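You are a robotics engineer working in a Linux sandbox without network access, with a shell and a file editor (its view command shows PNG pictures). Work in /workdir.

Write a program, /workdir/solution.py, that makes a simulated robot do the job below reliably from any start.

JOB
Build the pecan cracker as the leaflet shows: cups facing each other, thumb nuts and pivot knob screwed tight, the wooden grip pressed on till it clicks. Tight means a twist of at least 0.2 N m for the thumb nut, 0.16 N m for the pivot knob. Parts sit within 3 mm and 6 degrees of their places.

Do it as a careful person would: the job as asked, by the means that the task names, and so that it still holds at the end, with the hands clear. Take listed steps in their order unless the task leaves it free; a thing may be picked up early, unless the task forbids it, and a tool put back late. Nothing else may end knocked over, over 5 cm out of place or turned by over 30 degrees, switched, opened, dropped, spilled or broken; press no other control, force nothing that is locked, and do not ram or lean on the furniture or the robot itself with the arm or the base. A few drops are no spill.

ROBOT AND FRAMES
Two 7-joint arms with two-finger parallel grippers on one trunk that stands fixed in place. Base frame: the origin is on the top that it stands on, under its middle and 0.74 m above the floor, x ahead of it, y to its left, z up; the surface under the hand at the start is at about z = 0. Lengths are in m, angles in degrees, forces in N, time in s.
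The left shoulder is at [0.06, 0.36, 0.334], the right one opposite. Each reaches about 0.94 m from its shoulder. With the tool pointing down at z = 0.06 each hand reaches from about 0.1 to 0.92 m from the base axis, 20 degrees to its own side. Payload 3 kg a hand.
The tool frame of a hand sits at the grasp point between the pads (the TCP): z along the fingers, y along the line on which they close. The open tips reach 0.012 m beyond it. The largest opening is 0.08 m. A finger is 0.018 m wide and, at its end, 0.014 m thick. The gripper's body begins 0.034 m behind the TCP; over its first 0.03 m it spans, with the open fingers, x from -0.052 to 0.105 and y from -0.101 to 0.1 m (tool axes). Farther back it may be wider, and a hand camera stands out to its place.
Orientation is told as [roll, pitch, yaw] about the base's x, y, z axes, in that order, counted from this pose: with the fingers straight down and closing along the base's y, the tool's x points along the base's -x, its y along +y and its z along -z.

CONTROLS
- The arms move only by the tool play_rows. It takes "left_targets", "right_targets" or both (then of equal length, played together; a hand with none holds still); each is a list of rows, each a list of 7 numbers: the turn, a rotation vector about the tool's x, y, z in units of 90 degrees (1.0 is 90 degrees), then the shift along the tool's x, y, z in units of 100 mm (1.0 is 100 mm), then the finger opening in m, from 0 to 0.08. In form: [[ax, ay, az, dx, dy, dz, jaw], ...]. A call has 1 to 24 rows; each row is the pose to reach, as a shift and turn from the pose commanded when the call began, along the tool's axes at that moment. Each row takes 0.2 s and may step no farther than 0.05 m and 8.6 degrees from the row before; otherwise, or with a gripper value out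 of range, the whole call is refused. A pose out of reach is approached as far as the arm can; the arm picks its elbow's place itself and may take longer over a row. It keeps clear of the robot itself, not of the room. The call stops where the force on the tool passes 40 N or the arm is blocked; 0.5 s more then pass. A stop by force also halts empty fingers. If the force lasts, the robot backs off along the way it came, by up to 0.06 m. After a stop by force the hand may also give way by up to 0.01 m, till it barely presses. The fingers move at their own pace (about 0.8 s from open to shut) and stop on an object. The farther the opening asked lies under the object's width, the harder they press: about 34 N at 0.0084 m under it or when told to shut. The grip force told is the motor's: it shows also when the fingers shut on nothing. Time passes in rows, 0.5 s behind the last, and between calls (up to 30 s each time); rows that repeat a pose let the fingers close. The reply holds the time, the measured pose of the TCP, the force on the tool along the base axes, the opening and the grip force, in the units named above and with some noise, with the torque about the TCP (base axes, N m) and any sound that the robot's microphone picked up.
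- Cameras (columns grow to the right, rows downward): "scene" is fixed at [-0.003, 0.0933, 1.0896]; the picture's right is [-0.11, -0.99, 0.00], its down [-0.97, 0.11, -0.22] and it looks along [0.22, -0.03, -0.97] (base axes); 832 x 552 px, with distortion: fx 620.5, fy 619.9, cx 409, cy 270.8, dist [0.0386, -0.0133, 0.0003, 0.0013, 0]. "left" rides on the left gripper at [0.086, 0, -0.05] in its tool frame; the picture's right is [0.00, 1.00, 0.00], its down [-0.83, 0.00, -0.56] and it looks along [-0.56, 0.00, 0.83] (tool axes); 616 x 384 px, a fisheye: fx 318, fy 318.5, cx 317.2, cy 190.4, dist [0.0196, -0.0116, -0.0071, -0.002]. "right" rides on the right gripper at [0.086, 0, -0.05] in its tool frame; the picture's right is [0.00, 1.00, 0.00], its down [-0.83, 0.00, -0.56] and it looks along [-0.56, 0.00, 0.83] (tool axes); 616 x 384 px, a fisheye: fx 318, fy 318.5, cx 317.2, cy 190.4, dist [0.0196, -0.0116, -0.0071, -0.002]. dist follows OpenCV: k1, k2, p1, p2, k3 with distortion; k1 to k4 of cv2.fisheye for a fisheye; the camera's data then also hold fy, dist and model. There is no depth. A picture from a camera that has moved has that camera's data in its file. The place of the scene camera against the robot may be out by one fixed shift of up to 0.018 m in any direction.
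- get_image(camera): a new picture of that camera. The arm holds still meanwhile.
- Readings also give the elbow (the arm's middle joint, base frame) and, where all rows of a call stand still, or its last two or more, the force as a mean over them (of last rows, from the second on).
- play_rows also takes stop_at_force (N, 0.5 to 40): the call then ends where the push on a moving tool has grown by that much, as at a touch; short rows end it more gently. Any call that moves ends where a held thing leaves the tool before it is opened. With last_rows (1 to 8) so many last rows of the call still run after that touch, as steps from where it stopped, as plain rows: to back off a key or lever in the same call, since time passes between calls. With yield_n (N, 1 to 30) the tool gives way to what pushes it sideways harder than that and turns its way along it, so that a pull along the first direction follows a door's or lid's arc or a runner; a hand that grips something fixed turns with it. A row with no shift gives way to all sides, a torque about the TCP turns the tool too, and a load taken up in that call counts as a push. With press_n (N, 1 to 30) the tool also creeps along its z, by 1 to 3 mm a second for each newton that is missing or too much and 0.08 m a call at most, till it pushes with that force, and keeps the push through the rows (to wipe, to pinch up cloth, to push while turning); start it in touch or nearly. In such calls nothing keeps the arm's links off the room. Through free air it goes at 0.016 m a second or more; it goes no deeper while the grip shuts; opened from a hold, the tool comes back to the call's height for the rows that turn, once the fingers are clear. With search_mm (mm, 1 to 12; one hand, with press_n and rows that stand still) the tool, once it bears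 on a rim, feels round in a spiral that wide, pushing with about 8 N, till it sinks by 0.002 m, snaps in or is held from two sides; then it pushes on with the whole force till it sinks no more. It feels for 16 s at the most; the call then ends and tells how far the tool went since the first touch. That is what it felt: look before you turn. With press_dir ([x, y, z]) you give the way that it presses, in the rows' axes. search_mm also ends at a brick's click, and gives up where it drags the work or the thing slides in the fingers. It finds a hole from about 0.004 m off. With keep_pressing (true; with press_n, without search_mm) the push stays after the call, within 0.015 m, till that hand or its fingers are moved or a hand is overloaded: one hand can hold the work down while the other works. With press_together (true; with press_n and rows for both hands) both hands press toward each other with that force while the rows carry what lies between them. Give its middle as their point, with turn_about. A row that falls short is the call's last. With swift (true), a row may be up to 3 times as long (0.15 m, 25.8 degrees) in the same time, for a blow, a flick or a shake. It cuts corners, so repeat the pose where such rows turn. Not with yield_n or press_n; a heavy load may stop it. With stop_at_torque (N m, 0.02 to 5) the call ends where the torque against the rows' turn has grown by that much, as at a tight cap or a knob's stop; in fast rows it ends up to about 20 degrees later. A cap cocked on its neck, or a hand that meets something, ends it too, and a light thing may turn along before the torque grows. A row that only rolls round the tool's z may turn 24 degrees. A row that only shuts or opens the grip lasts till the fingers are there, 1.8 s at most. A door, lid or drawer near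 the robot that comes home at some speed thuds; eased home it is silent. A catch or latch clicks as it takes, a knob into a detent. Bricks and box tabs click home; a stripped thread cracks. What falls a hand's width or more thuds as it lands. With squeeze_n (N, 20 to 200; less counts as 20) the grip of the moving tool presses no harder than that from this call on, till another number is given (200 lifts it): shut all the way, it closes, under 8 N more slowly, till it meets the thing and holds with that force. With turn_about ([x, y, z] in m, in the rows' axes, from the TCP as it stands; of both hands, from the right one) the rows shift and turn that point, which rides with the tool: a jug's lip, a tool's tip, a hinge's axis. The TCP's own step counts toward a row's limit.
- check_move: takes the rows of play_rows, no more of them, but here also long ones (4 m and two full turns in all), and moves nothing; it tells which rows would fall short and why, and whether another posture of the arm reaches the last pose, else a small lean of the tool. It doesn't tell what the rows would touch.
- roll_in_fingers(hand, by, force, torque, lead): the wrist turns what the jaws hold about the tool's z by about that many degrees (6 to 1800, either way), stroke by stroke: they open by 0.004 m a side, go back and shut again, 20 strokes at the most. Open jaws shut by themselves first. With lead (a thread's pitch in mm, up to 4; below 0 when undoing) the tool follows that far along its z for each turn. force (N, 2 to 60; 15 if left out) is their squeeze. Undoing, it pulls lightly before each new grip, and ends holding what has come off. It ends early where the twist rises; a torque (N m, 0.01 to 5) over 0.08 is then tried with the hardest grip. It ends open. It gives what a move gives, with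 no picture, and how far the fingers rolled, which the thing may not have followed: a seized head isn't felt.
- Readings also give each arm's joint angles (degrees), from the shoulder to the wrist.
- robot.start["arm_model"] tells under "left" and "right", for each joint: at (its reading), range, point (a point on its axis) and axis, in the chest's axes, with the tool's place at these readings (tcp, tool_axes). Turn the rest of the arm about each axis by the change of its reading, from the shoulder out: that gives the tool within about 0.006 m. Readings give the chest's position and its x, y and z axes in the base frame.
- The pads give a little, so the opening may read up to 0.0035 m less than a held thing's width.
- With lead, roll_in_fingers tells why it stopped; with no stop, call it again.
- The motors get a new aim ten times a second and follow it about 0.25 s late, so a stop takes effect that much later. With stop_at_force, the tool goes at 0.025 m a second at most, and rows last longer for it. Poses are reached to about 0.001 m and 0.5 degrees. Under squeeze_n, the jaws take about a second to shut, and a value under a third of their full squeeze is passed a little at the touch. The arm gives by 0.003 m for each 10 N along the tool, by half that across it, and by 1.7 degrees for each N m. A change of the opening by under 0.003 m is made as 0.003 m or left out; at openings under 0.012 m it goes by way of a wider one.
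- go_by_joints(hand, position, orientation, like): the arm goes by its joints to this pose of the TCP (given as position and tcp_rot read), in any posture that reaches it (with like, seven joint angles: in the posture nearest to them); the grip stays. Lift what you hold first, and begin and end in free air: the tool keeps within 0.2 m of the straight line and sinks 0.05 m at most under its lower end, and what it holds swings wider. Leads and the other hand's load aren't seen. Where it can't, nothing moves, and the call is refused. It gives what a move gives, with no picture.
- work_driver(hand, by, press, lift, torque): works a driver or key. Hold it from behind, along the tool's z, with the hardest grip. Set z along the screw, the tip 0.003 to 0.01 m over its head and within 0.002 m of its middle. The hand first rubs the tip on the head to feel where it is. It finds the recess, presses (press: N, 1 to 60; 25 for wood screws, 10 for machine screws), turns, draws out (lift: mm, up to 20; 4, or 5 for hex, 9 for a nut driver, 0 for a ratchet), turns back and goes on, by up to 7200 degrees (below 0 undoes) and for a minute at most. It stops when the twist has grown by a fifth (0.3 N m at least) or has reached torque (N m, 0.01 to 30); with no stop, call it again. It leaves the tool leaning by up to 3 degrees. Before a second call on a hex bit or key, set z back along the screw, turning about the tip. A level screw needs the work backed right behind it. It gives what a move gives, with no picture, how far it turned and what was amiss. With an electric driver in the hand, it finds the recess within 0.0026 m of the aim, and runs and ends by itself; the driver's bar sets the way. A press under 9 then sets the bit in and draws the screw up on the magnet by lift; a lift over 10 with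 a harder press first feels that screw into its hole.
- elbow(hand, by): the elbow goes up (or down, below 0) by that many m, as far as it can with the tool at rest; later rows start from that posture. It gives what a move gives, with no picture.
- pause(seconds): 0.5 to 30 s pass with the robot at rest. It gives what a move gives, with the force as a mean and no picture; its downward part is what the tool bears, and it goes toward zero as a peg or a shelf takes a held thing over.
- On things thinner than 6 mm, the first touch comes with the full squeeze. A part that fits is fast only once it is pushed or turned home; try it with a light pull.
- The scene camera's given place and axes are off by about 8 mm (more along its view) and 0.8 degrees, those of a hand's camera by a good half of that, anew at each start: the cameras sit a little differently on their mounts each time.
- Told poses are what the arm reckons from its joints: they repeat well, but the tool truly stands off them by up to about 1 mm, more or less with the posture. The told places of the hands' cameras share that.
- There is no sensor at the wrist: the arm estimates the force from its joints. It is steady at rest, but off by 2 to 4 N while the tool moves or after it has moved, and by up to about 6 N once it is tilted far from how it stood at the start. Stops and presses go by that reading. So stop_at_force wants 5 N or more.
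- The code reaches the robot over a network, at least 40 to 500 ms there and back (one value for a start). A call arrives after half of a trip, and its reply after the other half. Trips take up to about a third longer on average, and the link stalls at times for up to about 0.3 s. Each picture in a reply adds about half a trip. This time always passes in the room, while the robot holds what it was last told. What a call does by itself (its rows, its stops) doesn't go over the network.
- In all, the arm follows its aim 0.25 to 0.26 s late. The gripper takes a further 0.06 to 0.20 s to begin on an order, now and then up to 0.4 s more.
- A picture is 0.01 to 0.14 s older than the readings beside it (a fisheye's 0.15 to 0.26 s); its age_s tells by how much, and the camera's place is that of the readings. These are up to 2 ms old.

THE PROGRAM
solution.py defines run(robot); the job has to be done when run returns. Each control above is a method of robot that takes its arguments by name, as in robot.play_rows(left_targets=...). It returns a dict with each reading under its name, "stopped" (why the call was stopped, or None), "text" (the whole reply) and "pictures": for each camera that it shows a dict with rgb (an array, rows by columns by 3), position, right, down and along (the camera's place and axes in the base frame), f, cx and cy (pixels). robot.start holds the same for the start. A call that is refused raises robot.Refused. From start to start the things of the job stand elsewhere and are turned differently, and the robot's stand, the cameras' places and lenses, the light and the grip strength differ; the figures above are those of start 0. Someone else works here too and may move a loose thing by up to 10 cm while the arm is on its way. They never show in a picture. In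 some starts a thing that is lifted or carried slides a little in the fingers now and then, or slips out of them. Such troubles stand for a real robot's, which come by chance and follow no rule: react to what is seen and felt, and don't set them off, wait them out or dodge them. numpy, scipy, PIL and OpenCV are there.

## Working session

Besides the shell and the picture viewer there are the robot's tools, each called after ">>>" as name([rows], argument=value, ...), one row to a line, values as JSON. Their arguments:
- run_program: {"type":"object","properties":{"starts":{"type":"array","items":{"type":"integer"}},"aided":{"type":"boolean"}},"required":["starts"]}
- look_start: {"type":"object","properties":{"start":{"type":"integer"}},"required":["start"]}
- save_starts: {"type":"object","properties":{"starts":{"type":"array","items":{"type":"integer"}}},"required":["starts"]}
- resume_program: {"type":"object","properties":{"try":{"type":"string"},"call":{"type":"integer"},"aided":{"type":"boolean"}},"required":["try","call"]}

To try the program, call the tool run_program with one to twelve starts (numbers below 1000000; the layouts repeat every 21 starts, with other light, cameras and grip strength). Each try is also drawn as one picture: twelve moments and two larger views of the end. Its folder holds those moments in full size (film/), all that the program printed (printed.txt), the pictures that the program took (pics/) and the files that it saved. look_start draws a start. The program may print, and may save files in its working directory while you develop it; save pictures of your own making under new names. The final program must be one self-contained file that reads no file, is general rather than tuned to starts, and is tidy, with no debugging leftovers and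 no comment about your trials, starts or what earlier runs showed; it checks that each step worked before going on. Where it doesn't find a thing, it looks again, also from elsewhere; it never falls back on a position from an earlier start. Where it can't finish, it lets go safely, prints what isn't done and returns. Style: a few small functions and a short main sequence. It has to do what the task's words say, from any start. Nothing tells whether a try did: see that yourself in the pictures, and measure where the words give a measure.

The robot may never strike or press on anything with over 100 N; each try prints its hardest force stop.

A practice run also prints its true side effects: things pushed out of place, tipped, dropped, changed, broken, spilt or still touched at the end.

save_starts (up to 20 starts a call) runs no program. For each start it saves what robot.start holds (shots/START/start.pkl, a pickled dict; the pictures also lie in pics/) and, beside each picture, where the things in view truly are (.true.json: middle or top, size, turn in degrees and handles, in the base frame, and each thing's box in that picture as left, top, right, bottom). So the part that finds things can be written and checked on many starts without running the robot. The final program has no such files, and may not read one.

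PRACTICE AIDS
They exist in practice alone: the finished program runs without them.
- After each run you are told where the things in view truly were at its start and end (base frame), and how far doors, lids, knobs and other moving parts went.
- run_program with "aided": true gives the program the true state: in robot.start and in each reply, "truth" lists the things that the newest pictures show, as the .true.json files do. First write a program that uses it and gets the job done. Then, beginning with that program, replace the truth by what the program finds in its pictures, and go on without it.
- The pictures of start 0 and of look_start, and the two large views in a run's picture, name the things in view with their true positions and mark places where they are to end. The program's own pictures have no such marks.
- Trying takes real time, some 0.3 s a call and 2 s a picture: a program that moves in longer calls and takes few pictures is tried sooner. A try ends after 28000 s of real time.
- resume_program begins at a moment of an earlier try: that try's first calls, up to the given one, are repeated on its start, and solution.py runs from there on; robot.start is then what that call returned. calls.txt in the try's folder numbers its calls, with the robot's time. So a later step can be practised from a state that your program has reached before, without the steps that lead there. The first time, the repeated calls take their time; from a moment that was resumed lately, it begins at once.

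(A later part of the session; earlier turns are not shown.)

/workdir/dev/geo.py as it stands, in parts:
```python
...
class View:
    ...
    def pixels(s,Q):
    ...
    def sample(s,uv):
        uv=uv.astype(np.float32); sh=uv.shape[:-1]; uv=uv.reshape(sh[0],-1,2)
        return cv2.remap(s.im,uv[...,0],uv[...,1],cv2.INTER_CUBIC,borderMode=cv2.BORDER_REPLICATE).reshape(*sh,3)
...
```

View /workdir/start0/pics/000_scene.png

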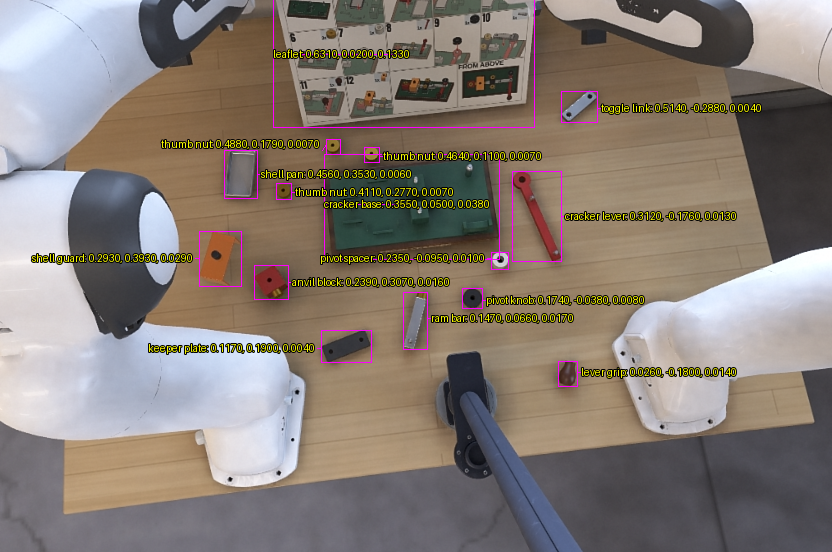

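```bash
cd /workdir && cat dev/mp3.py dev/mp4.py dev/mb2.py; python3 -c "
import json
for t in json.load(open('shots/0/pics/000_scene.true.json')) if False else []: print(t)
"; ls shots/0 shots/0/pics; python3 - <<'E'
import json,glob
f=glob.glob('/workdir/shots/0/pics/*scene*.true.json')[0]
d=json.load(open(f))
for t in (d if isinstance(d,list) else d.get('things',d)): print(t)
E
```

```text
import sys;sys.path.insert(0,'dev')
from geo import *
import pickle,json
np.set_printoptions(linewidth=200,suppress=True)
F=pickle.load(open('tmp/fix.pkl','rb'))
P={0:pickle.load(open('runs/007_start0/views.pkl','rb')),7:pickle.load(open('runs/008_start7/views.pkl','rb')),6:pickle.load(open('runs/008_start6/views.pkl','rb'))}
ims=[]
def go(r,name,b,D,T,pf=(0,1,2,5),fixed=(),idx=None,z=2.4,reach=[5,4,3,3,2,2]):
    ps=[p for p in P[r] if p['name']==name] if idx is None else [P[r][i] for i in idx]
    fix=F[r,ps[0]['side']]; V=[View(p) for p in ps]
    t=[t for t in json.load(open(f'shots/{r}/pics/000_scene.true.json'))['things'] if t['name']==name][-1]
    T=pose((*t['centre'][:2],0))@turn('z',t['yaw'])@T
    bb=lambda D:b(type('D',(),D))
    print('==',name)
    D,T1,_,Cs=measure(V,bb,D,[k for k in D if k not in fixed],T,fix,False,reach,posefree=pf,per_view=0.0002)
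    M=Model(*bb(D)); ims.append(np.hstack([draw(V[i],M,Cs[i],z,(490,330)) for i in (list(range(len(V)))*4)[:4]]))
I=np.eye(4)
def cup(x0,x1,d,z): return apply(pose((0,0,z*MM))@turn('y',90),rod(0,0,d,x0,x1))
ring=lambda d:([rod(0,0,d.d,0,d.h)],[level(circle(0,0,d.hole),d.h)])
if sys.argv[1]=='a':
    go(0,'pivot knob',ring,dict(d=33,h=15,hole=8.5),I,(0,1))
    go(6,'pivot spacer',ring,dict(d=28,h=20,hole=13),I,(0,1))
    go(0,'thumb nut',ring,dict(d=26,h=14,hole=6.5),I,(0,1))
    link=lambda d:([box(0,0,d.l,d.w,0,d.h,d.r)],[level(circle(s*d.s/2,0,d.hole),d.h) for s in(-1,1)])
    go(0,'toggle link',link,dict(l=75,w=20,h=8,r=5,s=55,hole=9),I,(0,1,5))
    go(7,'anvil block',lambda d:([box(0,0,d.l,d.w,0,d.h,d.r),cup(d.l/2,d.c,d.cd,d.cz)],[level(circle(0,0,d.hole),d.h)]),dict(l=40,w=40,h=32,r=3,c=30,cd=17,cz=21,hole=7.5),pose((-.005,0,0)),(0,1,5))
else:
    go(0,'ram bar',lambda d:([box(0,0,d.l,d.w,0,d.h),cup(-d.c,-d.l/2,d.cd,d.h/2),rod(d.px,0,d.pd,d.h,d.ph-d.ch),rod(d.px,0,d.pd,d.ph-d.ch,d.ph,d.pt)],[]),dict(l=89,w=18,h=18,c=54.5,cd=17,px=36,pd=8,ph=34,ch=3,pt=5),pose((.005,0,0)),(0,1,5),z=2)
    go(7,'cracker lever',lambda d:([rod(0,0,d.d,0,d.h),box(0,-d.l/2,d.w,d.l,0,d.h)]+[s for y in(d.p1,d.p2) for s in (rod(0,-y,d.pd,d.h,d.ph-d.ch),rod(0,-y,d.pd,d.ph-d.ch,d.ph,d.pt))],[level(circle(0,0,d.hole),d.h)]),dict(d=32,h=10,l=160,w=16,p1=42,p2=150,pd=8,ph=26,ch=3,pt=5,hole=13),pose((0,.072,0)),(0,1,5),z=1.3)
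    go(7,'shell guard',lambda d:([box(0,0,d.w,d.l,d.h-d.t,d.h),rod(0,0,d.kd,d.h,d.kh)]+[box(0,s*(d.l-d.t)/2,d.w,d.t,0,d.h-d.t) for s in(-1,1)],[]),dict(w=41,l=81,h=44,t=2,kd=13,kh=57),I,(0,1,5),z=1.8)
    go(0,'shell pan',lambda d:([prism(rectangle(0,0,d.w0,d.l0,d.r),0,d.h,rectangle(0,0,d.w,d.l,d.r))],[level(rectangle(0,0,d.wi,d.li,2),d.h)]),dict(w=50,l=90,h=10.5,r=5,w0=47,l0=87,wi=46,li=86),I,(0,1,5),z=2)
    def pear(d):
        pr=[(0,d.d0),(d.z1,d.d1),(d.z2,d.d2),(d.z3,d.d3),(d.z4,d.d4),(d.z5,d.d5)]
        return [rod(0,0,a[1],a[0],b[0],b[1]) for a,b in zip(pr,pr[1:])],[]
    go(6,'lever grip',pear,dict(d0=16,z1=6,d1=16,z2=18,d2=26,z3=27,d3=28,z4=35,d4=22,z5=39,d5=12),pose((0,0,.014))@turn('z',float(sys.argv[2]))@turn('y',90)@pose((0,0,-.0195)),(0,1,2,3,4),z=4,reach=[8,6,5,4,3,3,2,2])
cv2.imwrite(f'tmp/{sys.argv[1]}.png',np.vstack(ims))
import sys;sys.path.insert(0,'dev')
import geo
from geo import *
import pickle,json
sys.path.insert(0,'src'); import a_geometry as A
class M2(A.Model):
    def __init__(s,solids,marks=(),spacing=0.002,counts=None):
        super().__init__(solids,[(m,(0,0,1)) for m in marks],spacing=0.05); s.p=s.points; s.t=s.tangents; s.counts=None
geo.Model=M2
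F=pickle.load(open('tmp/fix.pkl','rb'))
P=pickle.load(open('runs/008_start6/views.pkl','rb'))
ps=[p for p in P if p['name']=='lever grip']; fix=F[6,'right'].copy(); fix[:3]-=0.0008*np.array([0,-0.56,0.83]); V=[View(p) for p in ps]
def pear(D):
    d=type('D',(),D)
    return [A.lathe(0,0,(0,d.d0),(d.z1,d.d1),(d.z2,d.d2),(d.z3,d.d3),(d.z4,d.d4),(d.z5,d.d5))],[level(circle(0,0,d.hole)[::-1],0)][:0]
D=dict(d0=17.5,z1=6,d1=17.5,z2=15,d2=24,z3=24,d3=28,z4=33,d4=25,z5=39,d5=15)
T=pose((.454,-.405,0.014))@turn('z',-62+180)@turn('y',90)@pose((0,0,-.0195))
D,T1,_,Cs=measure(V,pear,D,[k for k in D],T,fix,False,[6,5,4,3,3,2,2,2],posefree=(0,1,2,3,4))
print(T1)
M=M2(*pear(D)); cv2.imwrite('tmp/a.png',np.hstack([draw(V[i],M,Cs[i],5,(490,490)) for i in range(4)]))
import sys;sys.path.insert(0,'dev')
from geo import *
import pickle
np.set_printoptions(linewidth=200,suppress=True)
P=pickle.load(open('runs/007_start0/views.pkl','rb'))
V=[View(p) for p in P[:16]]
_,T,fix=pickle.load(open('tmp/b0.pkl','rb'))
fix[:3]-=0.008*np.array([0,-0.56,0.83])
def base(D):
    d=type('D',(),D); pz=d.pz
    S=[box(0,0,d.bw,d.bh,d.b0,d.bz),box(0,0,d.pw,d.ph,d.bz,pz),box(d.bedx,0,d.bedl,d.bedw,pz,d.bedz)]
    for s in (-1,1):
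        S+=[box(d.blx,s*d.bly,d.blw,d.blh,pz,d.blz),rod(d.sx,s*d.sy,d.sd,d.blz,d.sz-d.ch),rod(d.sx,s*d.sy,d.sd,d.sz-d.ch,d.sz,d.st)]
        S+=[box(d.arx,s*d.ary,d.arl,d.arw,pz,d.rz),box(d.prx,s*d.pry,d.prl,d.prw,pz,d.rz2)]
        S+=[box(d.prx+k*d.qx,s*d.qy,d.qw,d.ql,pz,d.rz3) for k in (-1,1)]
        S+=[box(d.rx+s*d.ex,d.ry,d.ew,d.rw,pz,d.ez)]
    S+=[box(d.rx,d.ry,2*d.ex-d.ew,d.rw,pz,d.restz)]
    S+=[rod(d.ax,0,d.ad,pz,d.az-d.ch),rod(d.ax,0,d.ad,d.az-d.ch,d.az,d.st)]
    S+=[rod(d.px,d.py,d.pd,pz,d.psz),rod(d.px,d.py,d.pd2,d.psz,d.ptz-d.ch),rod(d.px,d.py,d.pd2,d.ptz-d.ch,d.ptz,d.pt)]
    return S,[]
D=dict(bw=300,bh=160,b0=0,bz=20,pw=280,ph=140,pz=26,bedx=20,bedl=50,bedw=18,bedz=38,blx=13,bly=26,blw=30,blh=30,blz=57,sx=13,sy=28,sd=8,sz=75,ch=1.5,st=6,
 arx=-105,ary=23,arl=34,arw=4,rz=30,prx=-54,pry=48,prl=34,prw=4,rz2=30,qx=27,qy=36,qw=2,ql=12,rz3=30,rx=110,ex=22,ry=-62,ew=6,rw=12,ez=55,restz=46,ax=-104,ad=8,az=67,px=109,py=41,pd=12,psz=56,pd2=8,ptz=66,pt=6)
if __name__=='__main__':
    free=[k for k in D if k not in('b0','bw','bh')]
    D,T,fix,Cs=measure(V,base,D,free,T,fix,True,[6,6,5,4,4,3,3,2,2],per_view=0.0003)
    M=Model(*base(D))
    ims=[draw(V[i],M,Cs[i],1.6) for i in (9,5,6,8,10,13)]
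    cv2.imwrite('tmp/a.png',np.vstack([np.hstack(ims[i:i+2]) for i in (0,2,4)]))
    pickle.dump((D,T,fix),open('tmp/b1.pkl','wb'))
shots/0:
pics
start.pkl

shots/0/pics:
000_left.json
000_left.png
000_left.true.json
000_right.json
000_right.png
000_right.true.json
000_scene.json
000_scene.png
000_scene.true.json
{'name': 'cracker base', 'centre': [0.355, 0.05, 0.038], 'size': [0.3, 0.16, 0.076], 'yaw': -90.0, 'tilt': 0, 'foot_top_z': [0.0, 0.076], 'box': [324, 154, 499, 259]}
{'name': 'shell pan', 'centre': [0.456, 0.353, 0.006], 'size': [0.05, 0.09, 0.011], 'yaw': -99.0, 'tilt': 0, 'foot_top_z': [0.0, 0.011], 'box': [224, 150, 257, 198]}
{'name': 'anvil block', 'centre': [0.239, 0.307, 0.016], 'size': [0.05, 0.04, 0.032], 'yaw': -154.0, 'tilt': 0, 'foot_top_z': [0.0, 0.032], 'box': [254, 265, 288, 299]}
{'name': 'ram bar', 'centre': [0.147, 0.066, 0.017], 'size': [0.099, 0.018, 0.034], 'yaw': 159.0, 'tilt': 0, 'foot_top_z': [0.0, 0.034], 'box': [403, 292, 427, 349]}
{'name': 'keeper plate', 'centre': [0.117, 0.19, 0.004], 'size': [0.03, 0.08, 0.008], 'yaw': 15.0, 'tilt': 0, 'foot_top_z': [0.0, 0.008], 'box': [321, 330, 371, 362]}
{'name': 'pivot spacer', 'centre': [0.235, -0.095, 0.01], 'size': [0.028, 0.028, 0.02], 'yaw': -140.0, 'tilt': 0, 'foot_top_z': [0.0, 0.02], 'box': [491, 252, 508, 269]}
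{'name': 'cracker lever', 'centre': [0.312, -0.176, 0.013], 'size': [0.032, 0.176, 0.026], 'yaw': -76.0, 'tilt': 0, 'foot_top_z': [0.0, 0.026], 'box': [512, 171, 561, 261]}
{'name': 'toggle link', 'centre': [0.514, -0.288, 0.004], 'size': [0.075, 0.02, 0.008], 'yaw': 125.0, 'tilt': 0, 'foot_top_z': [0.0, 0.008], 'box': [561, 91, 597, 122]}
{'name': 'shell guard', 'centre': [0.293, 0.393, 0.029], 'size': [0.041, 0.081, 0.057], 'yaw': -109.0, 'tilt': 0, 'foot_top_z': [0.0, 0.057], 'box': [199, 231, 241, 286]}
{'name': 'thumb nut', 'centre': [0.488, 0.179, 0.007], 'size': [0.026, 0.026, 0.014], 'yaw': 45.0, 'tilt': 0, 'foot_top_z': [0.0, 0.014], 'box': [326, 139, 340, 154]}
{'name': 'thumb nut', 'centre': [0.464, 0.11, 0.007], 'size': [0.026, 0.026, 0.014], 'yaw': 91.0, 'tilt': 0, 'foot_top_z': [0.0, 0.014], 'box': [364, 147, 379, 162]}
{'name': 'thumb nut', 'centre': [0.411, 0.277, 0.007], 'size': [0.026, 0.026, 0.014], 'yaw': -102.0, 'tilt': 0, 'foot_top_z': [0.0, 0.014], 'box': [276, 183, 291, 199]}
{'name': 'pivot knob', 'centre': [0.174, -0.038, 0.008], 'size': [0.034, 0.034, 0.015], 'yaw': 146.0, 'tilt': 0, 'foot_top_z': [0.0, 0.015], 'box': [462, 288, 482, 308]}
{'name': 'lever grip', 'centre': [0.026, -0.18, 0.014], 'size': [0.028, 0.028, 0.039], 'yaw': -23.0, 'tilt': 90, 'foot_top_z': [0.0, 0.028], 'box': [558, 361, 577, 386]}
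{'name': 'leaflet', 'centre': [0.631, 0.02, 0.133], 'size': [0.42, 0.193, 0.265], 'yaw': -90.0, 'tilt': 0, 'foot_top_z': [0.0, 0.265], 'box': [273, -13, 534, 127]}
```

```bash
cd /workdir && export OPENBLAS_NUM_THREADS=1 && python3 - <<'E'
import pickle,cv2,numpy as np
for r in ('005','006'):
    P=pickle.load(open(f'runs/{r}_start0/leaf.pkl','rb'))
    print(r,len(P),[ (np.round(p['position'],3)) for p in P])
P=pickle.load(open('runs/006_start0/leaf.pkl','rb'))
ims=[p['rgb'][::-1,::-1,::-1] for p in P]
while len(ims)%3: ims.append(ims[0]*0)
cv2.imwrite('tmp/a.png',np.vstack([np.hstack(ims[i:i+3]) for i in range(0,len(ims),3)]))
E
ls tmp; sed -i "s/,\[level(circle(0,0,d.hole)\[::-1\],0)\]\[:0\]/,[]/" dev/mp4.py
```

```text
005 15 [array([ 0.464, -0.141,  0.281]), array([ 0.463, -0.061,  0.281]), array([0.463, 0.02 , 0.282]), array([0.463, 0.1  , 0.282]), array([0.463, 0.18 , 0.281]), array([ 0.418, -0.14 ,  0.216]), array([ 0.418, -0.06 ,  0.216]), array([0.418, 0.019, 0.216]), array([0.418, 0.1  , 0.216]), array([0.419, 0.179, 0.216]), array([ 0.373, -0.14 ,  0.157]), array([ 0.373, -0.06 ,  0.156]), array([0.374, 0.02 , 0.156]), array([0.373, 0.1  , 0.157]), array([0.374, 0.179, 0.156])]
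006 15 [array([ 0.587, -0.14 ,  0.251]), array([ 0.588, -0.061,  0.25 ]), array([0.588, 0.02 , 0.25 ]), array([0.588, 0.1  , 0.25 ]), array([0.588, 0.18 , 0.25 ]), array([0.536, 0.18 , 0.175]), array([0.536, 0.1  , 0.175]), array([0.535, 0.02 , 0.175]), array([ 0.536, -0.06 ,  0.175]), array([ 0.535, -0.141,  0.175]), array([ 0.483, -0.14 ,  0.122]), array([ 0.483, -0.06 ,  0.122]), array([0.483, 0.019, 0.122]), array([0.484, 0.099, 0.122]), array([0.484, 0.18 , 0.122])]
a.png
b.png
b0.pkl
b1.pkl
fix.pkl
m0.jpg
m1.jpg
```

View /workdir/tmp/a.png

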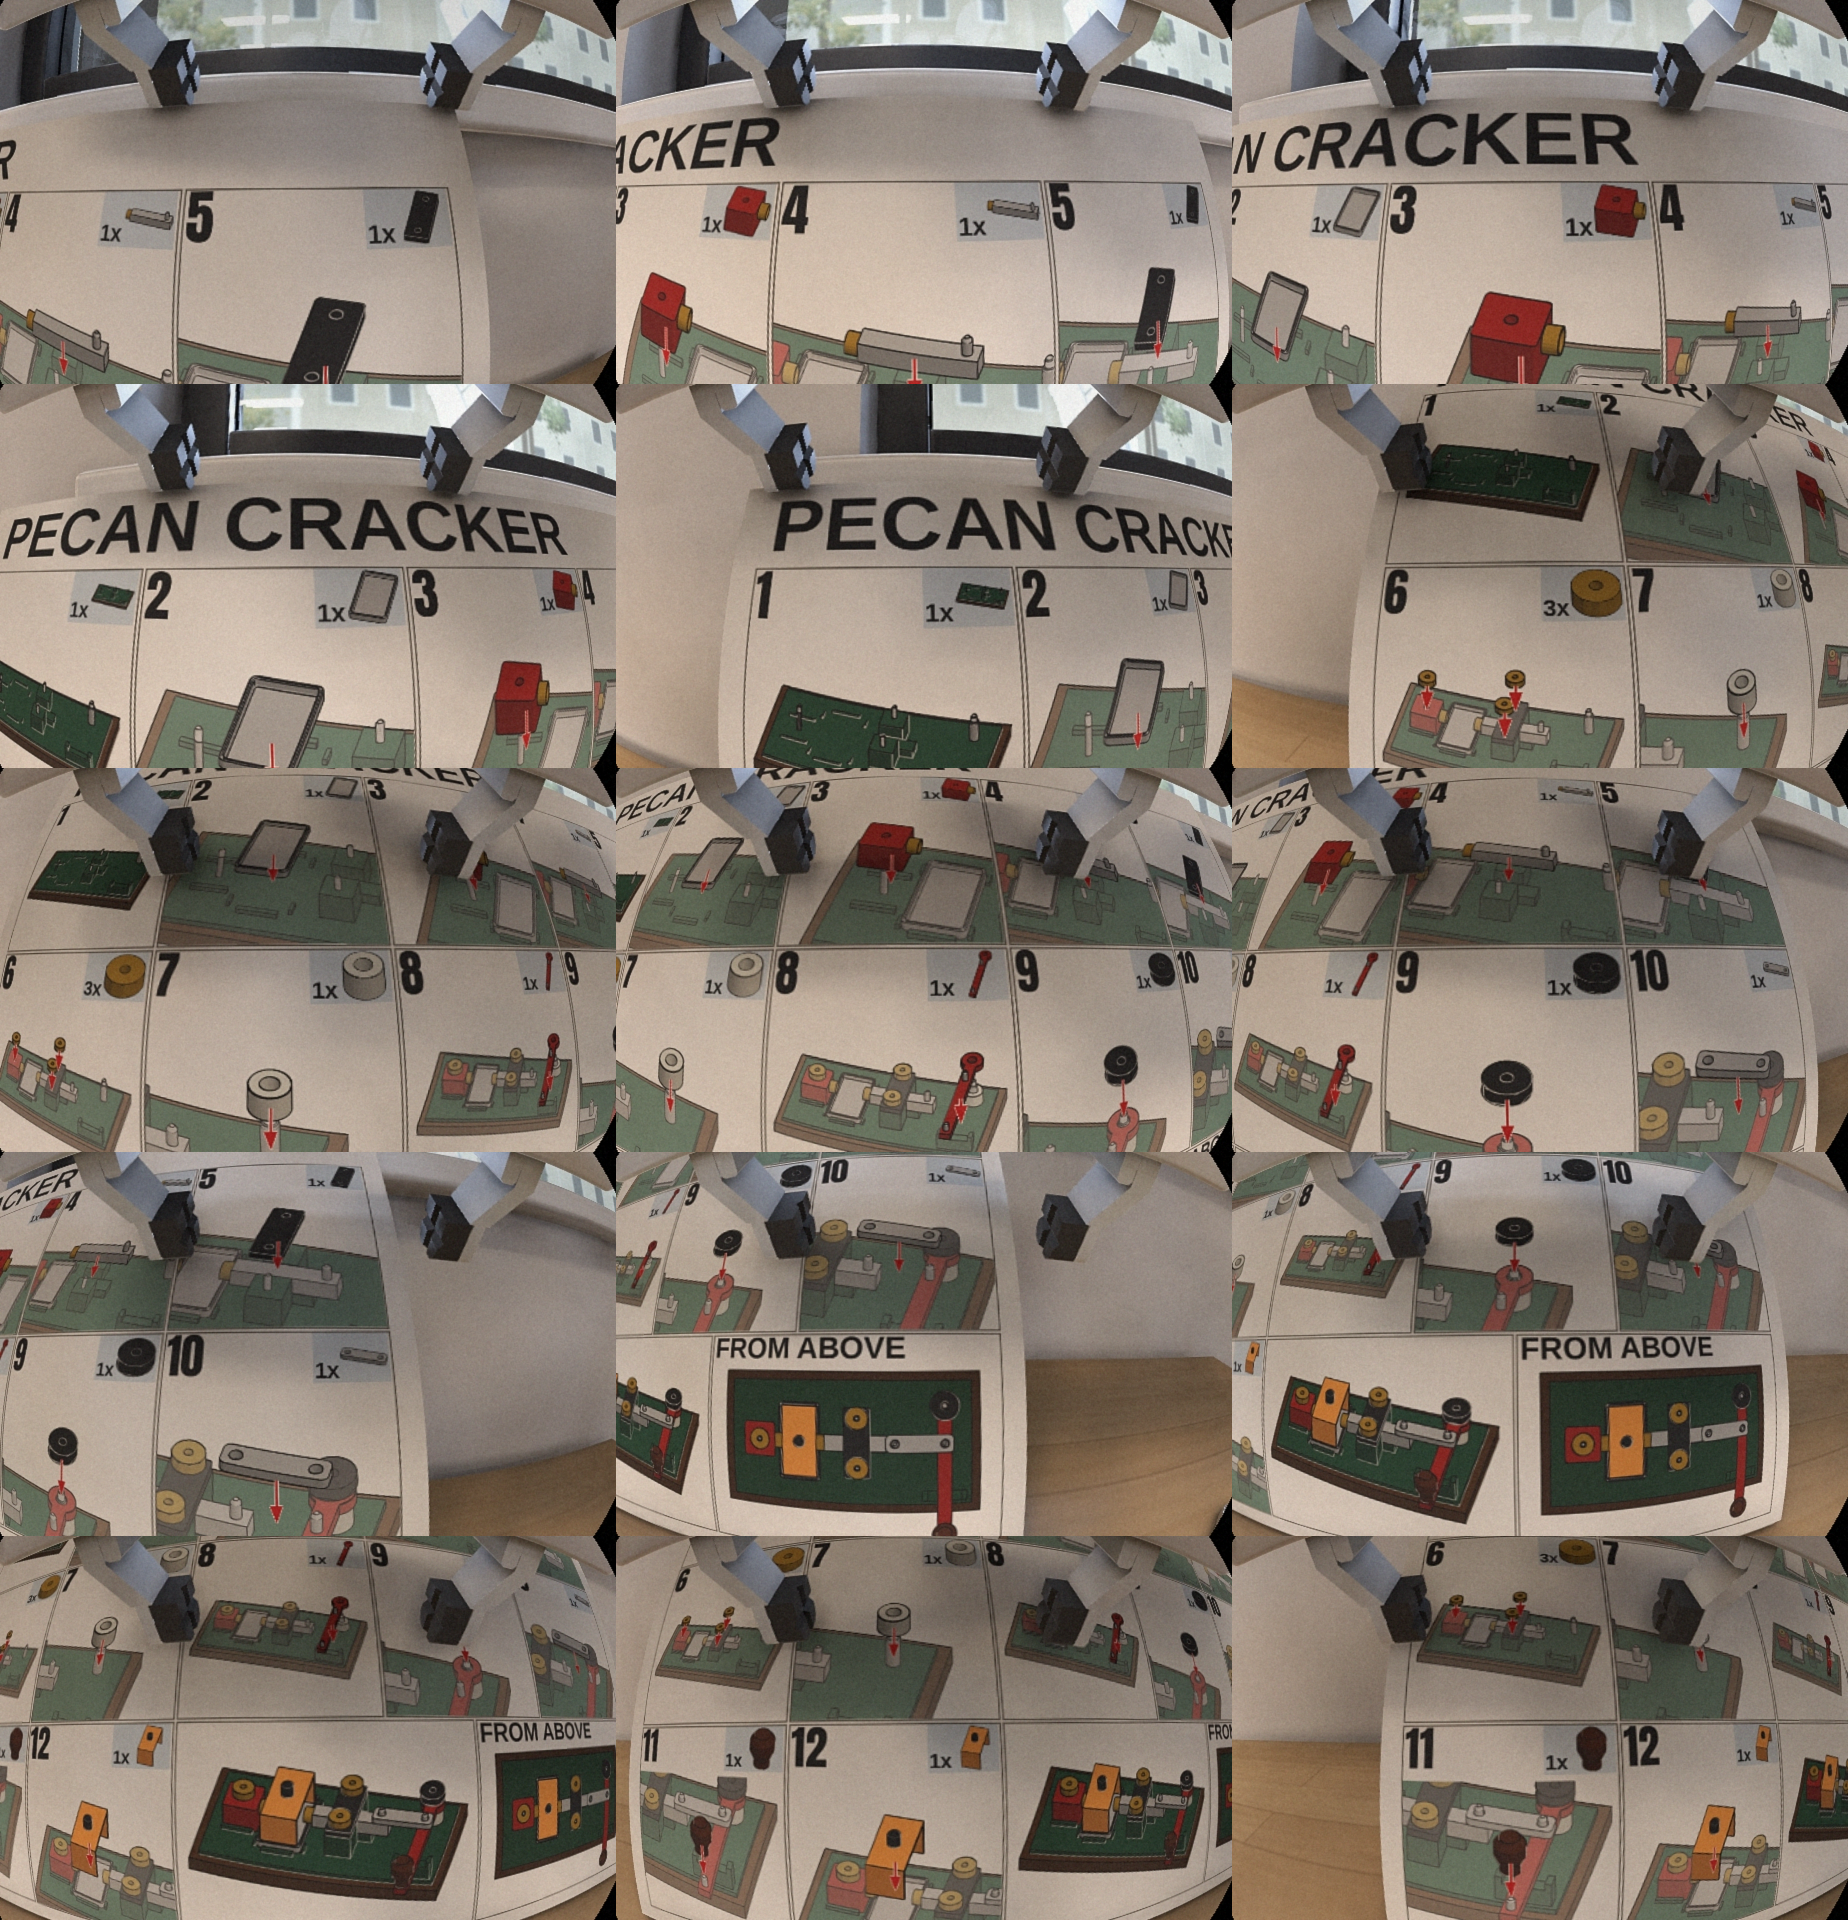

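```bash
cd /workdir && export OPENBLAS_NUM_THREADS=1 && python3 - <<'E'
import sys; sys.path.insert(0,'dev')
from geo import *
import pickle
P=pickle.load(open('runs/006_start0/leaf.pkl','rb'))
v=View(P[10])
# undistort to pinhole
f=400
g=np.stack(np.meshgrid(np.arange(-500,500),np.arange(-400,400)),-1)/f
Q=np.dstack([g,np.ones(g.shape[:2])])
im=v.sample(v.pixels(Q)).clip(0,255).astype(np.uint8)[::-1,::-1,::-1].copy()
m=((im[...,1].astype(int)-im[...,2])>8).astype(np.uint8)
m=cv2.morphologyEx(m,cv2.MORPH_CLOSE,np.ones((25,25)))
cs,_=cv2.findContours(m,cv2.RETR_EXTERNAL,cv2.CHAIN_APPROX_NONE)
cs=sorted(cs,key=cv2.contourArea)[::-1]
h=cv2.convexHull(cs[0]); a=cv2.approxPolyDP(h,12,True)[:,0]; print(a)
c=a.mean(0); a=np.array(sorted(a,key=lambda p:np.arctan2(*(p-c)[::-1])),np.float32)
dst=(np.array([(-140,-70),(140,-70),(140,70),(-140,70)],np.float32)+(160,100))*5
o=cv2.warpPerspective(im,cv2.getPerspectiveTransform(a,dst),(1600,1150),flags=cv2.INTER_CUBIC)
for x in (-104,-54,13,55,110): cv2.line(o,((x+160)*5,0),((x+160)*5,1150),(255,255,0),1)
for y in (-42,0,108): cv2.line(o,(0,(y+100)*5),(1600,(y+100)*5),(255,255,0),1)
cv2.imwrite('tmp/b.png',o)
E
python3 dev/mp4.py
```

```text
[[569 447]
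 [573 613]
 [232 618]
 [251 448]]
rms 0.252 inl 0.85 pose [-0.16  0.35 -0.51] [ 0.1  -0.13  0.  ] fix [-3.5   1.37 -3.82] [-0.033  0.008 -0.001]
d0=17.91(0.60) z1=6.04(2.73) d1=17.70(1.04) z2=15.12(3.44) d2=23.78(2.42) z3=23.61(2.73) d3=27.93(0.94) z4=33.14(1.64) d4=25.68(1.51) z5=39.04(0.30) d5=17.22(0.82)
[[-1.10228376e-03 -8.83795869e-01 -4.67871399e-01  4.63085095e-01]
 [ 2.07762796e-03 -4.67872698e-01  8.83793427e-01 -4.22836678e-01]
 [-9.99997234e-01  2.12844683e-06  2.35192749e-03  1.41571241e-02]
 [ 0.00000000e+00  0.00000000e+00  0.00000000e+00  1.00000000e+00]]Traceback (most recent call last):
  File "<stdin>", line 18, in <module>
cv2.error: OpenCV(4.12.0) /io/opencv/modules/imgproc/src/imgwarp.cpp:3565: error: (-215:Assertion failed) src.checkVector(2, CV_32F) == 4 && dst.checkVector(2, CV_32F) == 4 in function 'getPerspectiveTransform'
```

```bash
cd /workdir && export OPENBLAS_NUM_THREADS=1 && python3 - <<'E'
import sys; sys.path.insert(0,'dev')
from geo import *
import pickle
P=pickle.load(open('runs/006_start0/leaf.pkl','rb'))
v=View(P[10])
f=400
g=np.stack(np.meshgrid(np.arange(-500,500),np.arange(-400,400)),-1)/f
Q=np.dstack([g,np.ones(g.shape[:2])])
im=v.sample(v.pixels(Q)).clip(0,255).astype(np.uint8)[::-1,::-1,::-1].copy()
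a=np.array([[251,448],[569,447],[573,613],[232,618]],np.float32)
dst=((np.array([(-140,-70),(140,-70),(140,70),(-140,70)])+(160,100))*5).astype(np.float32)
o=cv2.warpPerspective(im,cv2.getPerspectiveTransform(a,dst),(1600,1150),flags=cv2.INTER_CUBIC)
for x in (-104,-54,13,55,110): cv2.line(o,((x+160)*5,0),((x+160)*5,1150),(255,255,0),1)
for y in (-42,0,108): cv2.line(o,(0,(y+100)*5),(1600,(y+100)*5),(255,255,0),1)
cv2.imwrite('tmp/b.png',o)
E
```

```text
(no output)
```

View /workdir/tmp/b.png

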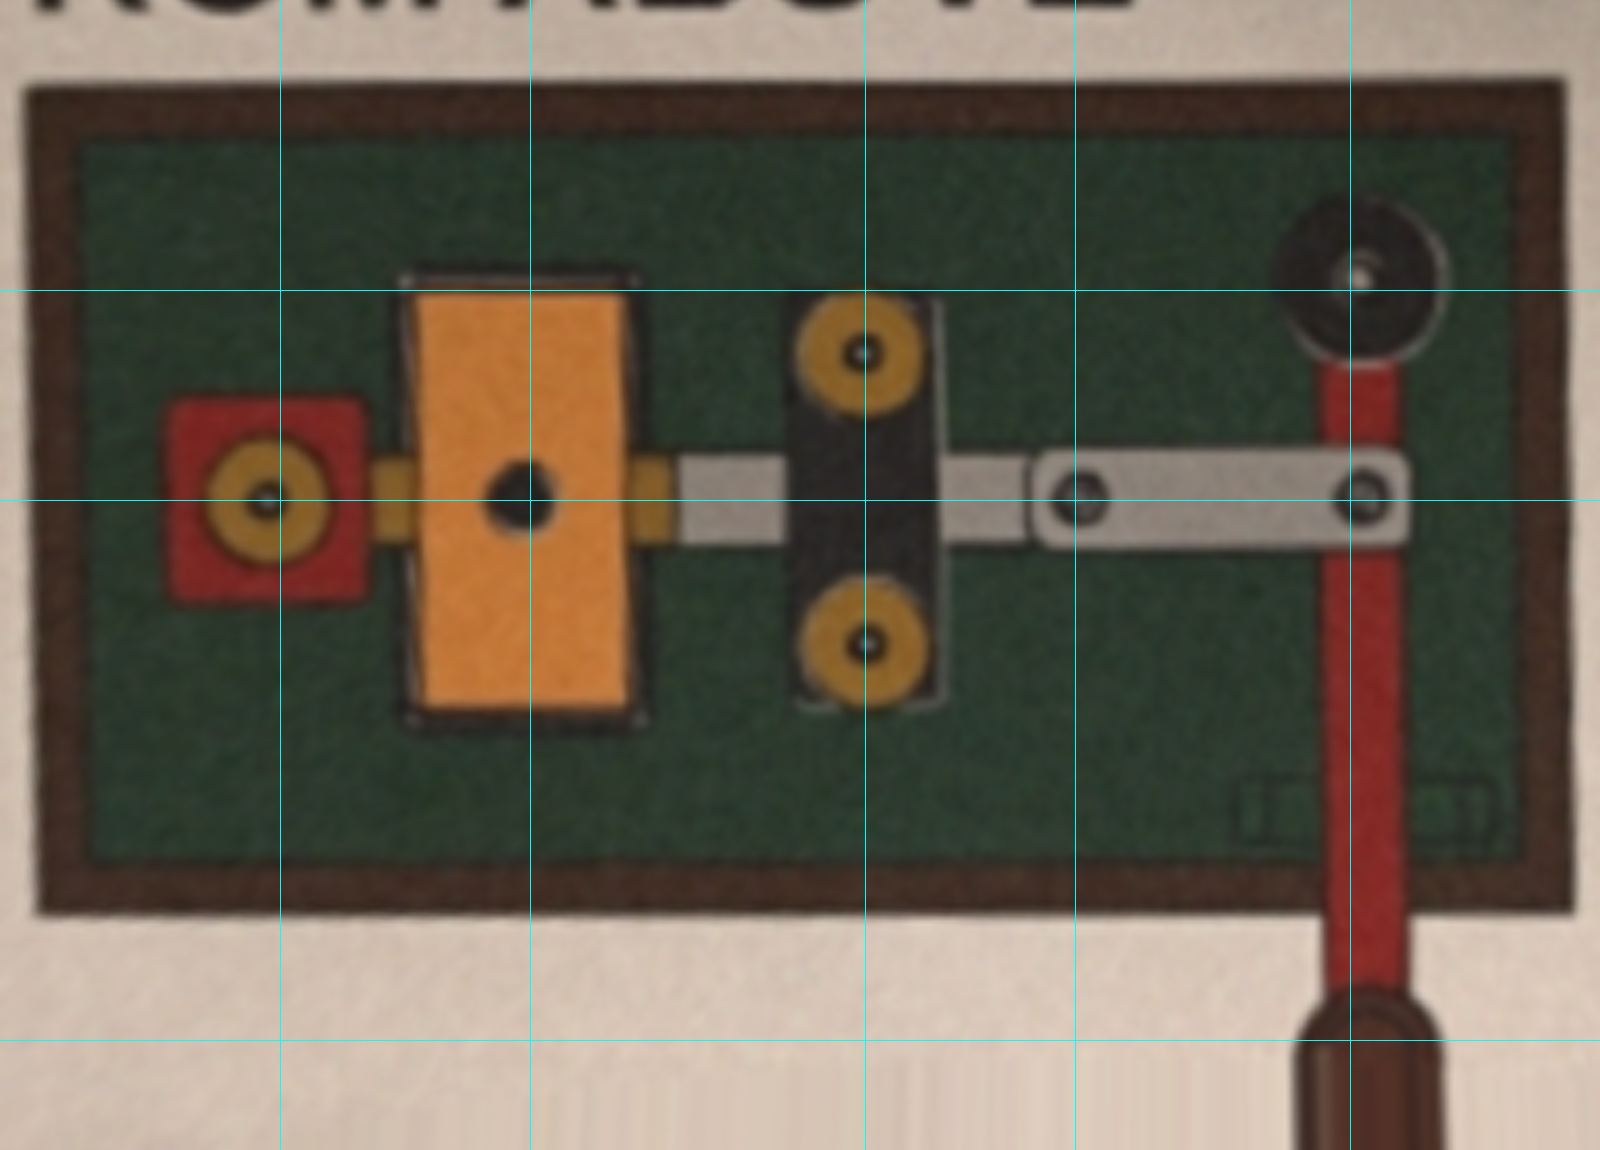

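View /workdir/tmp/a.png

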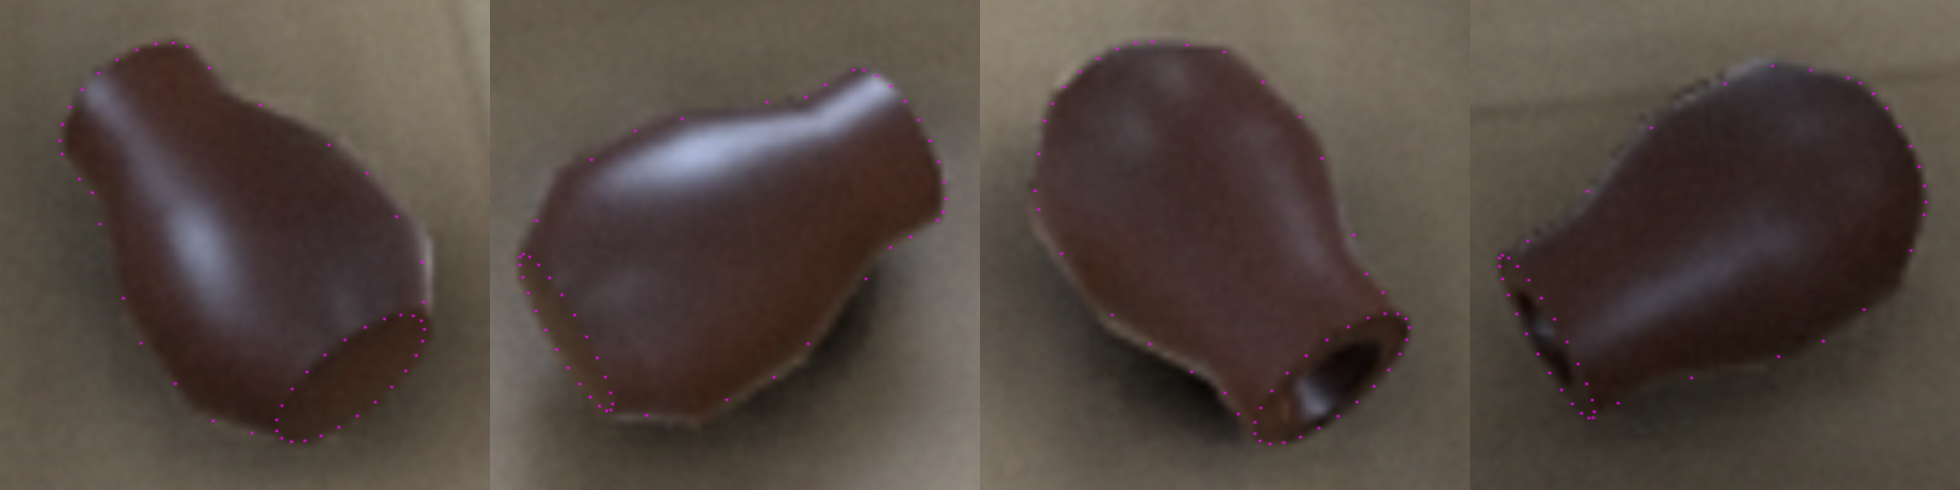

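```bash
cd /workdir && export OPENBLAS_NUM_THREADS=1 && python3 - <<'E'
import pickle,numpy as np
s=pickle.load(open('shots/0/start.pkl','rb'))
for k,v in s['arm_model']['right'].items(): print(k,v)
print(s['arm_model'].keys(), s.keys())
for i in range(21):
    s=pickle.load(open(f'shots/{i}/start.pkl','rb'))
    print(i,s['left_position'],s['right_position'],s['chest position'],s['left_joint angles'][:4], np.round(s['pictures']['scene']['position'],2))
E
cat runs/008_start7/calls.txt | head -8 | cut -c1-300; ls runs/008_start7/pics | head -5
```

```text
at [14.43, -8.07, 5.34, 131.06, 0.81, 57.06, 19.18]
range [[-164.0, 164.0], [-99.0, 99.0], [-164.0, 164.0], [6.0, 174.0], [-164.0, 164.0], [-33.0, 179.0], [-209.0, 119.0]]
point [[0.06, -0.36, 0.0], [0.06, -0.36, 0.0], [0.0171, -0.371, 0.3129], [0.0939, -0.3434, 0.3244], [0.4399, -0.2213, 0.1843], [0.4399, -0.2213, 0.1843], [0.5229, -0.1924, 0.0772]]
axis [[0.0, 0.0, 1.0], [-0.2491, 0.9685, 0.0], [-0.1359, -0.035, 0.9901], [-0.3373, 0.9413, -0.0131], [0.7917, 0.2761, -0.545], [-0.33, 0.944, -0.0012], [-0.001, -0.0016, -1.0]]
slides [False, False, False, False, False, False, False]
tcp [0.5228, -0.1926, -0.0228]
tool_axes [[-1.0, -0.0015, 0.001], [-0.0015, 1.0, -0.0016], [-0.001, -0.0016, -1.0]]
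dict_keys(['left', 'right']) dict_keys(['stopped', 'text', 'time_s', 'left_position', 'left_tcp_rot', 'left_contact_force', 'left_wrist_torque', 'left_width', 'left_finger_force', 'left_joint angles', 'left_elbow', 'right_position', 'right_tcp_rot', 'right_contact_force', 'right_wrist_torque', 'right_width', 'right_finger_force', 'right_joint angles', 'right_elbow', 'chest position', 'chest axes', 'pictures', 'arm_model'])
0 [0.5812, 0.3429, 0.2707] [0.5227, -0.1923, 0.3112] [-0.0001, -0.0001, 0.334] [2.3, -0.3, -0.4, 128.5] [-0.    0.09  1.09]
1 [0.3453, 0.4513, 0.3389] [0.5578, -0.0183, 0.3493] [-0.0, -0.0, 0.334] [-15.4, -47.4, -2.1, 158.8] [ 0.25 -0.6   0.67]
2 [0.5564, 0.1222, 0.2549] [0.5912, -0.3505, 0.2861] [-0.0001, 0.0, 0.3341] [20.1, 5.6, 5.5, 123.6] [-0.07  0.02  1.11]
3 [0.6488, 0.0015, 0.2708] [0.4726, -0.4776, 0.2903] [0.0, -0.0001, 0.334] [28.7, 27.9, 3.3, 88.5] [ 0.09 -0.12  1.1 ]
4 [0.4763, -0.0943, 0.3458] [0.3834, -0.5103, 0.3152] [0.0001, -0.0001, 0.3339] [-4.6, 19.8, 58.9, 101.4] [-0.06  0.32  0.93]
5 [0.6084, 0.3107, 0.264] [0.5154, -0.202, 0.3299] [0.0001, -0.0, 0.3342] [4.2, 4.9, 0.9, 123.1] [ 0.09 -0.    1.07]
6 [0.5835, 0.1421, 0.3429] [0.6382, -0.2833, 0.2612] [-0.0002, -0.0001, 0.3341] [17.9, 2.9, 4.8, 113.3] [ 0.01 -0.02  1.05]
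7 [0.4876, 0.2001, 0.3493] [0.5974, -0.2794, 0.2985] [-0.0001, -0.0, 0.334] [10.0, -16.7, 9.8, 133.9] [ 0.06 -0.05  1.06]
8 [0.5705, -0.0199, 0.2725] [0.4044, -0.4739, 0.3095] [0.0001, 0.0001, 0.3339] [34.8, 18.3, 2.1, 103.0] [ 0.01 -0.05  1.06]
9 [0.5784, 0.2002, 0.3266] [0.4855, -0.3022, 0.2707] [-0.0001, 0.0, 0.3339] [11.5, -0.5, 5.7, 120.0] [-0.01  0.15  1.02]
10 [0.5199, 0.2001, 0.3193] [0.5829, -0.3087, 0.3185] [-0.0, -0.0001, 0.3342] [13.2, -9.5, 5.8, 131.3] [ 0.08 -0.24  1.1 ]
11 [0.5106, 0.3156, 0.2743] [0.6022, -0.1349, 0.3499] [-0.0001, 0.0002, 0.3339] [1.3, -12.1, 4.3, 141.2] [0.06 0.14 1.04]
12 [0.5075, 0.2945, 0.3461] [0.4967, -0.1844, 0.3313] [0.0001, 0.0, 0.3339] [3.6, -17.1, 4.4, 134.9] [0.01 0.03 1.05]
13 [0.5633, 0.151, 0.3144] [0.6064, -0.341, 0.3182] [0.0001, 0.0, 0.334] [17.6, 0.7, 4.9, 120.4] [-0.01 -0.04  1.04]
14 [0.5582, -0.0437, 0.3508] [0.4052, -0.5425, 0.2664] [-0.0001, 0.0001, 0.3339] [36.4, 15.7, 3.0, 95.0] [-0.34 -1.01  0.84]
15 [0.6387, 0.2698, 0.3376] [0.482, -0.2846, 0.2803] [-0.0, 0.0001, 0.3341] [5.9, 6.3, 3.1, 109.7] [0.02 0.13 1.06]
16 [0.4456, 0.4177, 0.3273] [0.5152, 0.0489, 0.256] [-0.0001, 0.0001, 0.334] [-8.7, -27.4, 0.2, 147.0] [0.   0.01 1.02]
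17 [0.5171, -0.0036, 0.2499] [0.4408, -0.5259, 0.3139] [-0.0001, 0.0, 0.3339] [35.2, 11.2, 3.5, 116.7] [0.12 0.7  0.75]
18 [0.4829, 0.3834, 0.307] [0.6042, -0.1281, 0.3407] [-0.0, -0.0001, 0.334] [-4.2, -19.7, 1.0, 143.6] [-0.21 -0.32  0.79]
19 [0.6172, -0.0506, 0.3145] [0.3931, -0.5043, 0.3131] [0.0001, -0.0, 0.3341] [38.7, 26.8, -2.9, 83.8] [-0.19  0.32  0.71]
20 [0.5711, 0.2895, 0.3007] [0.574, -0.2114, 0.2622] [-0.0001, -0.0001, 0.334] [4.4, -3.4, 3.4, 127.4] [0.11 0.8  0.64]
1 1.3 s play_rows
2 2.7 s play_rows
3 5.2 s play_rows
4 7.6 s play_rows
5 12.0 s play_rows
6 12.2 s get_image
7 15.4 s play_rows
8 15.6 s get_image
000_left.json
000_left.png
000_right.json
000_right.png
000_scene.json
```

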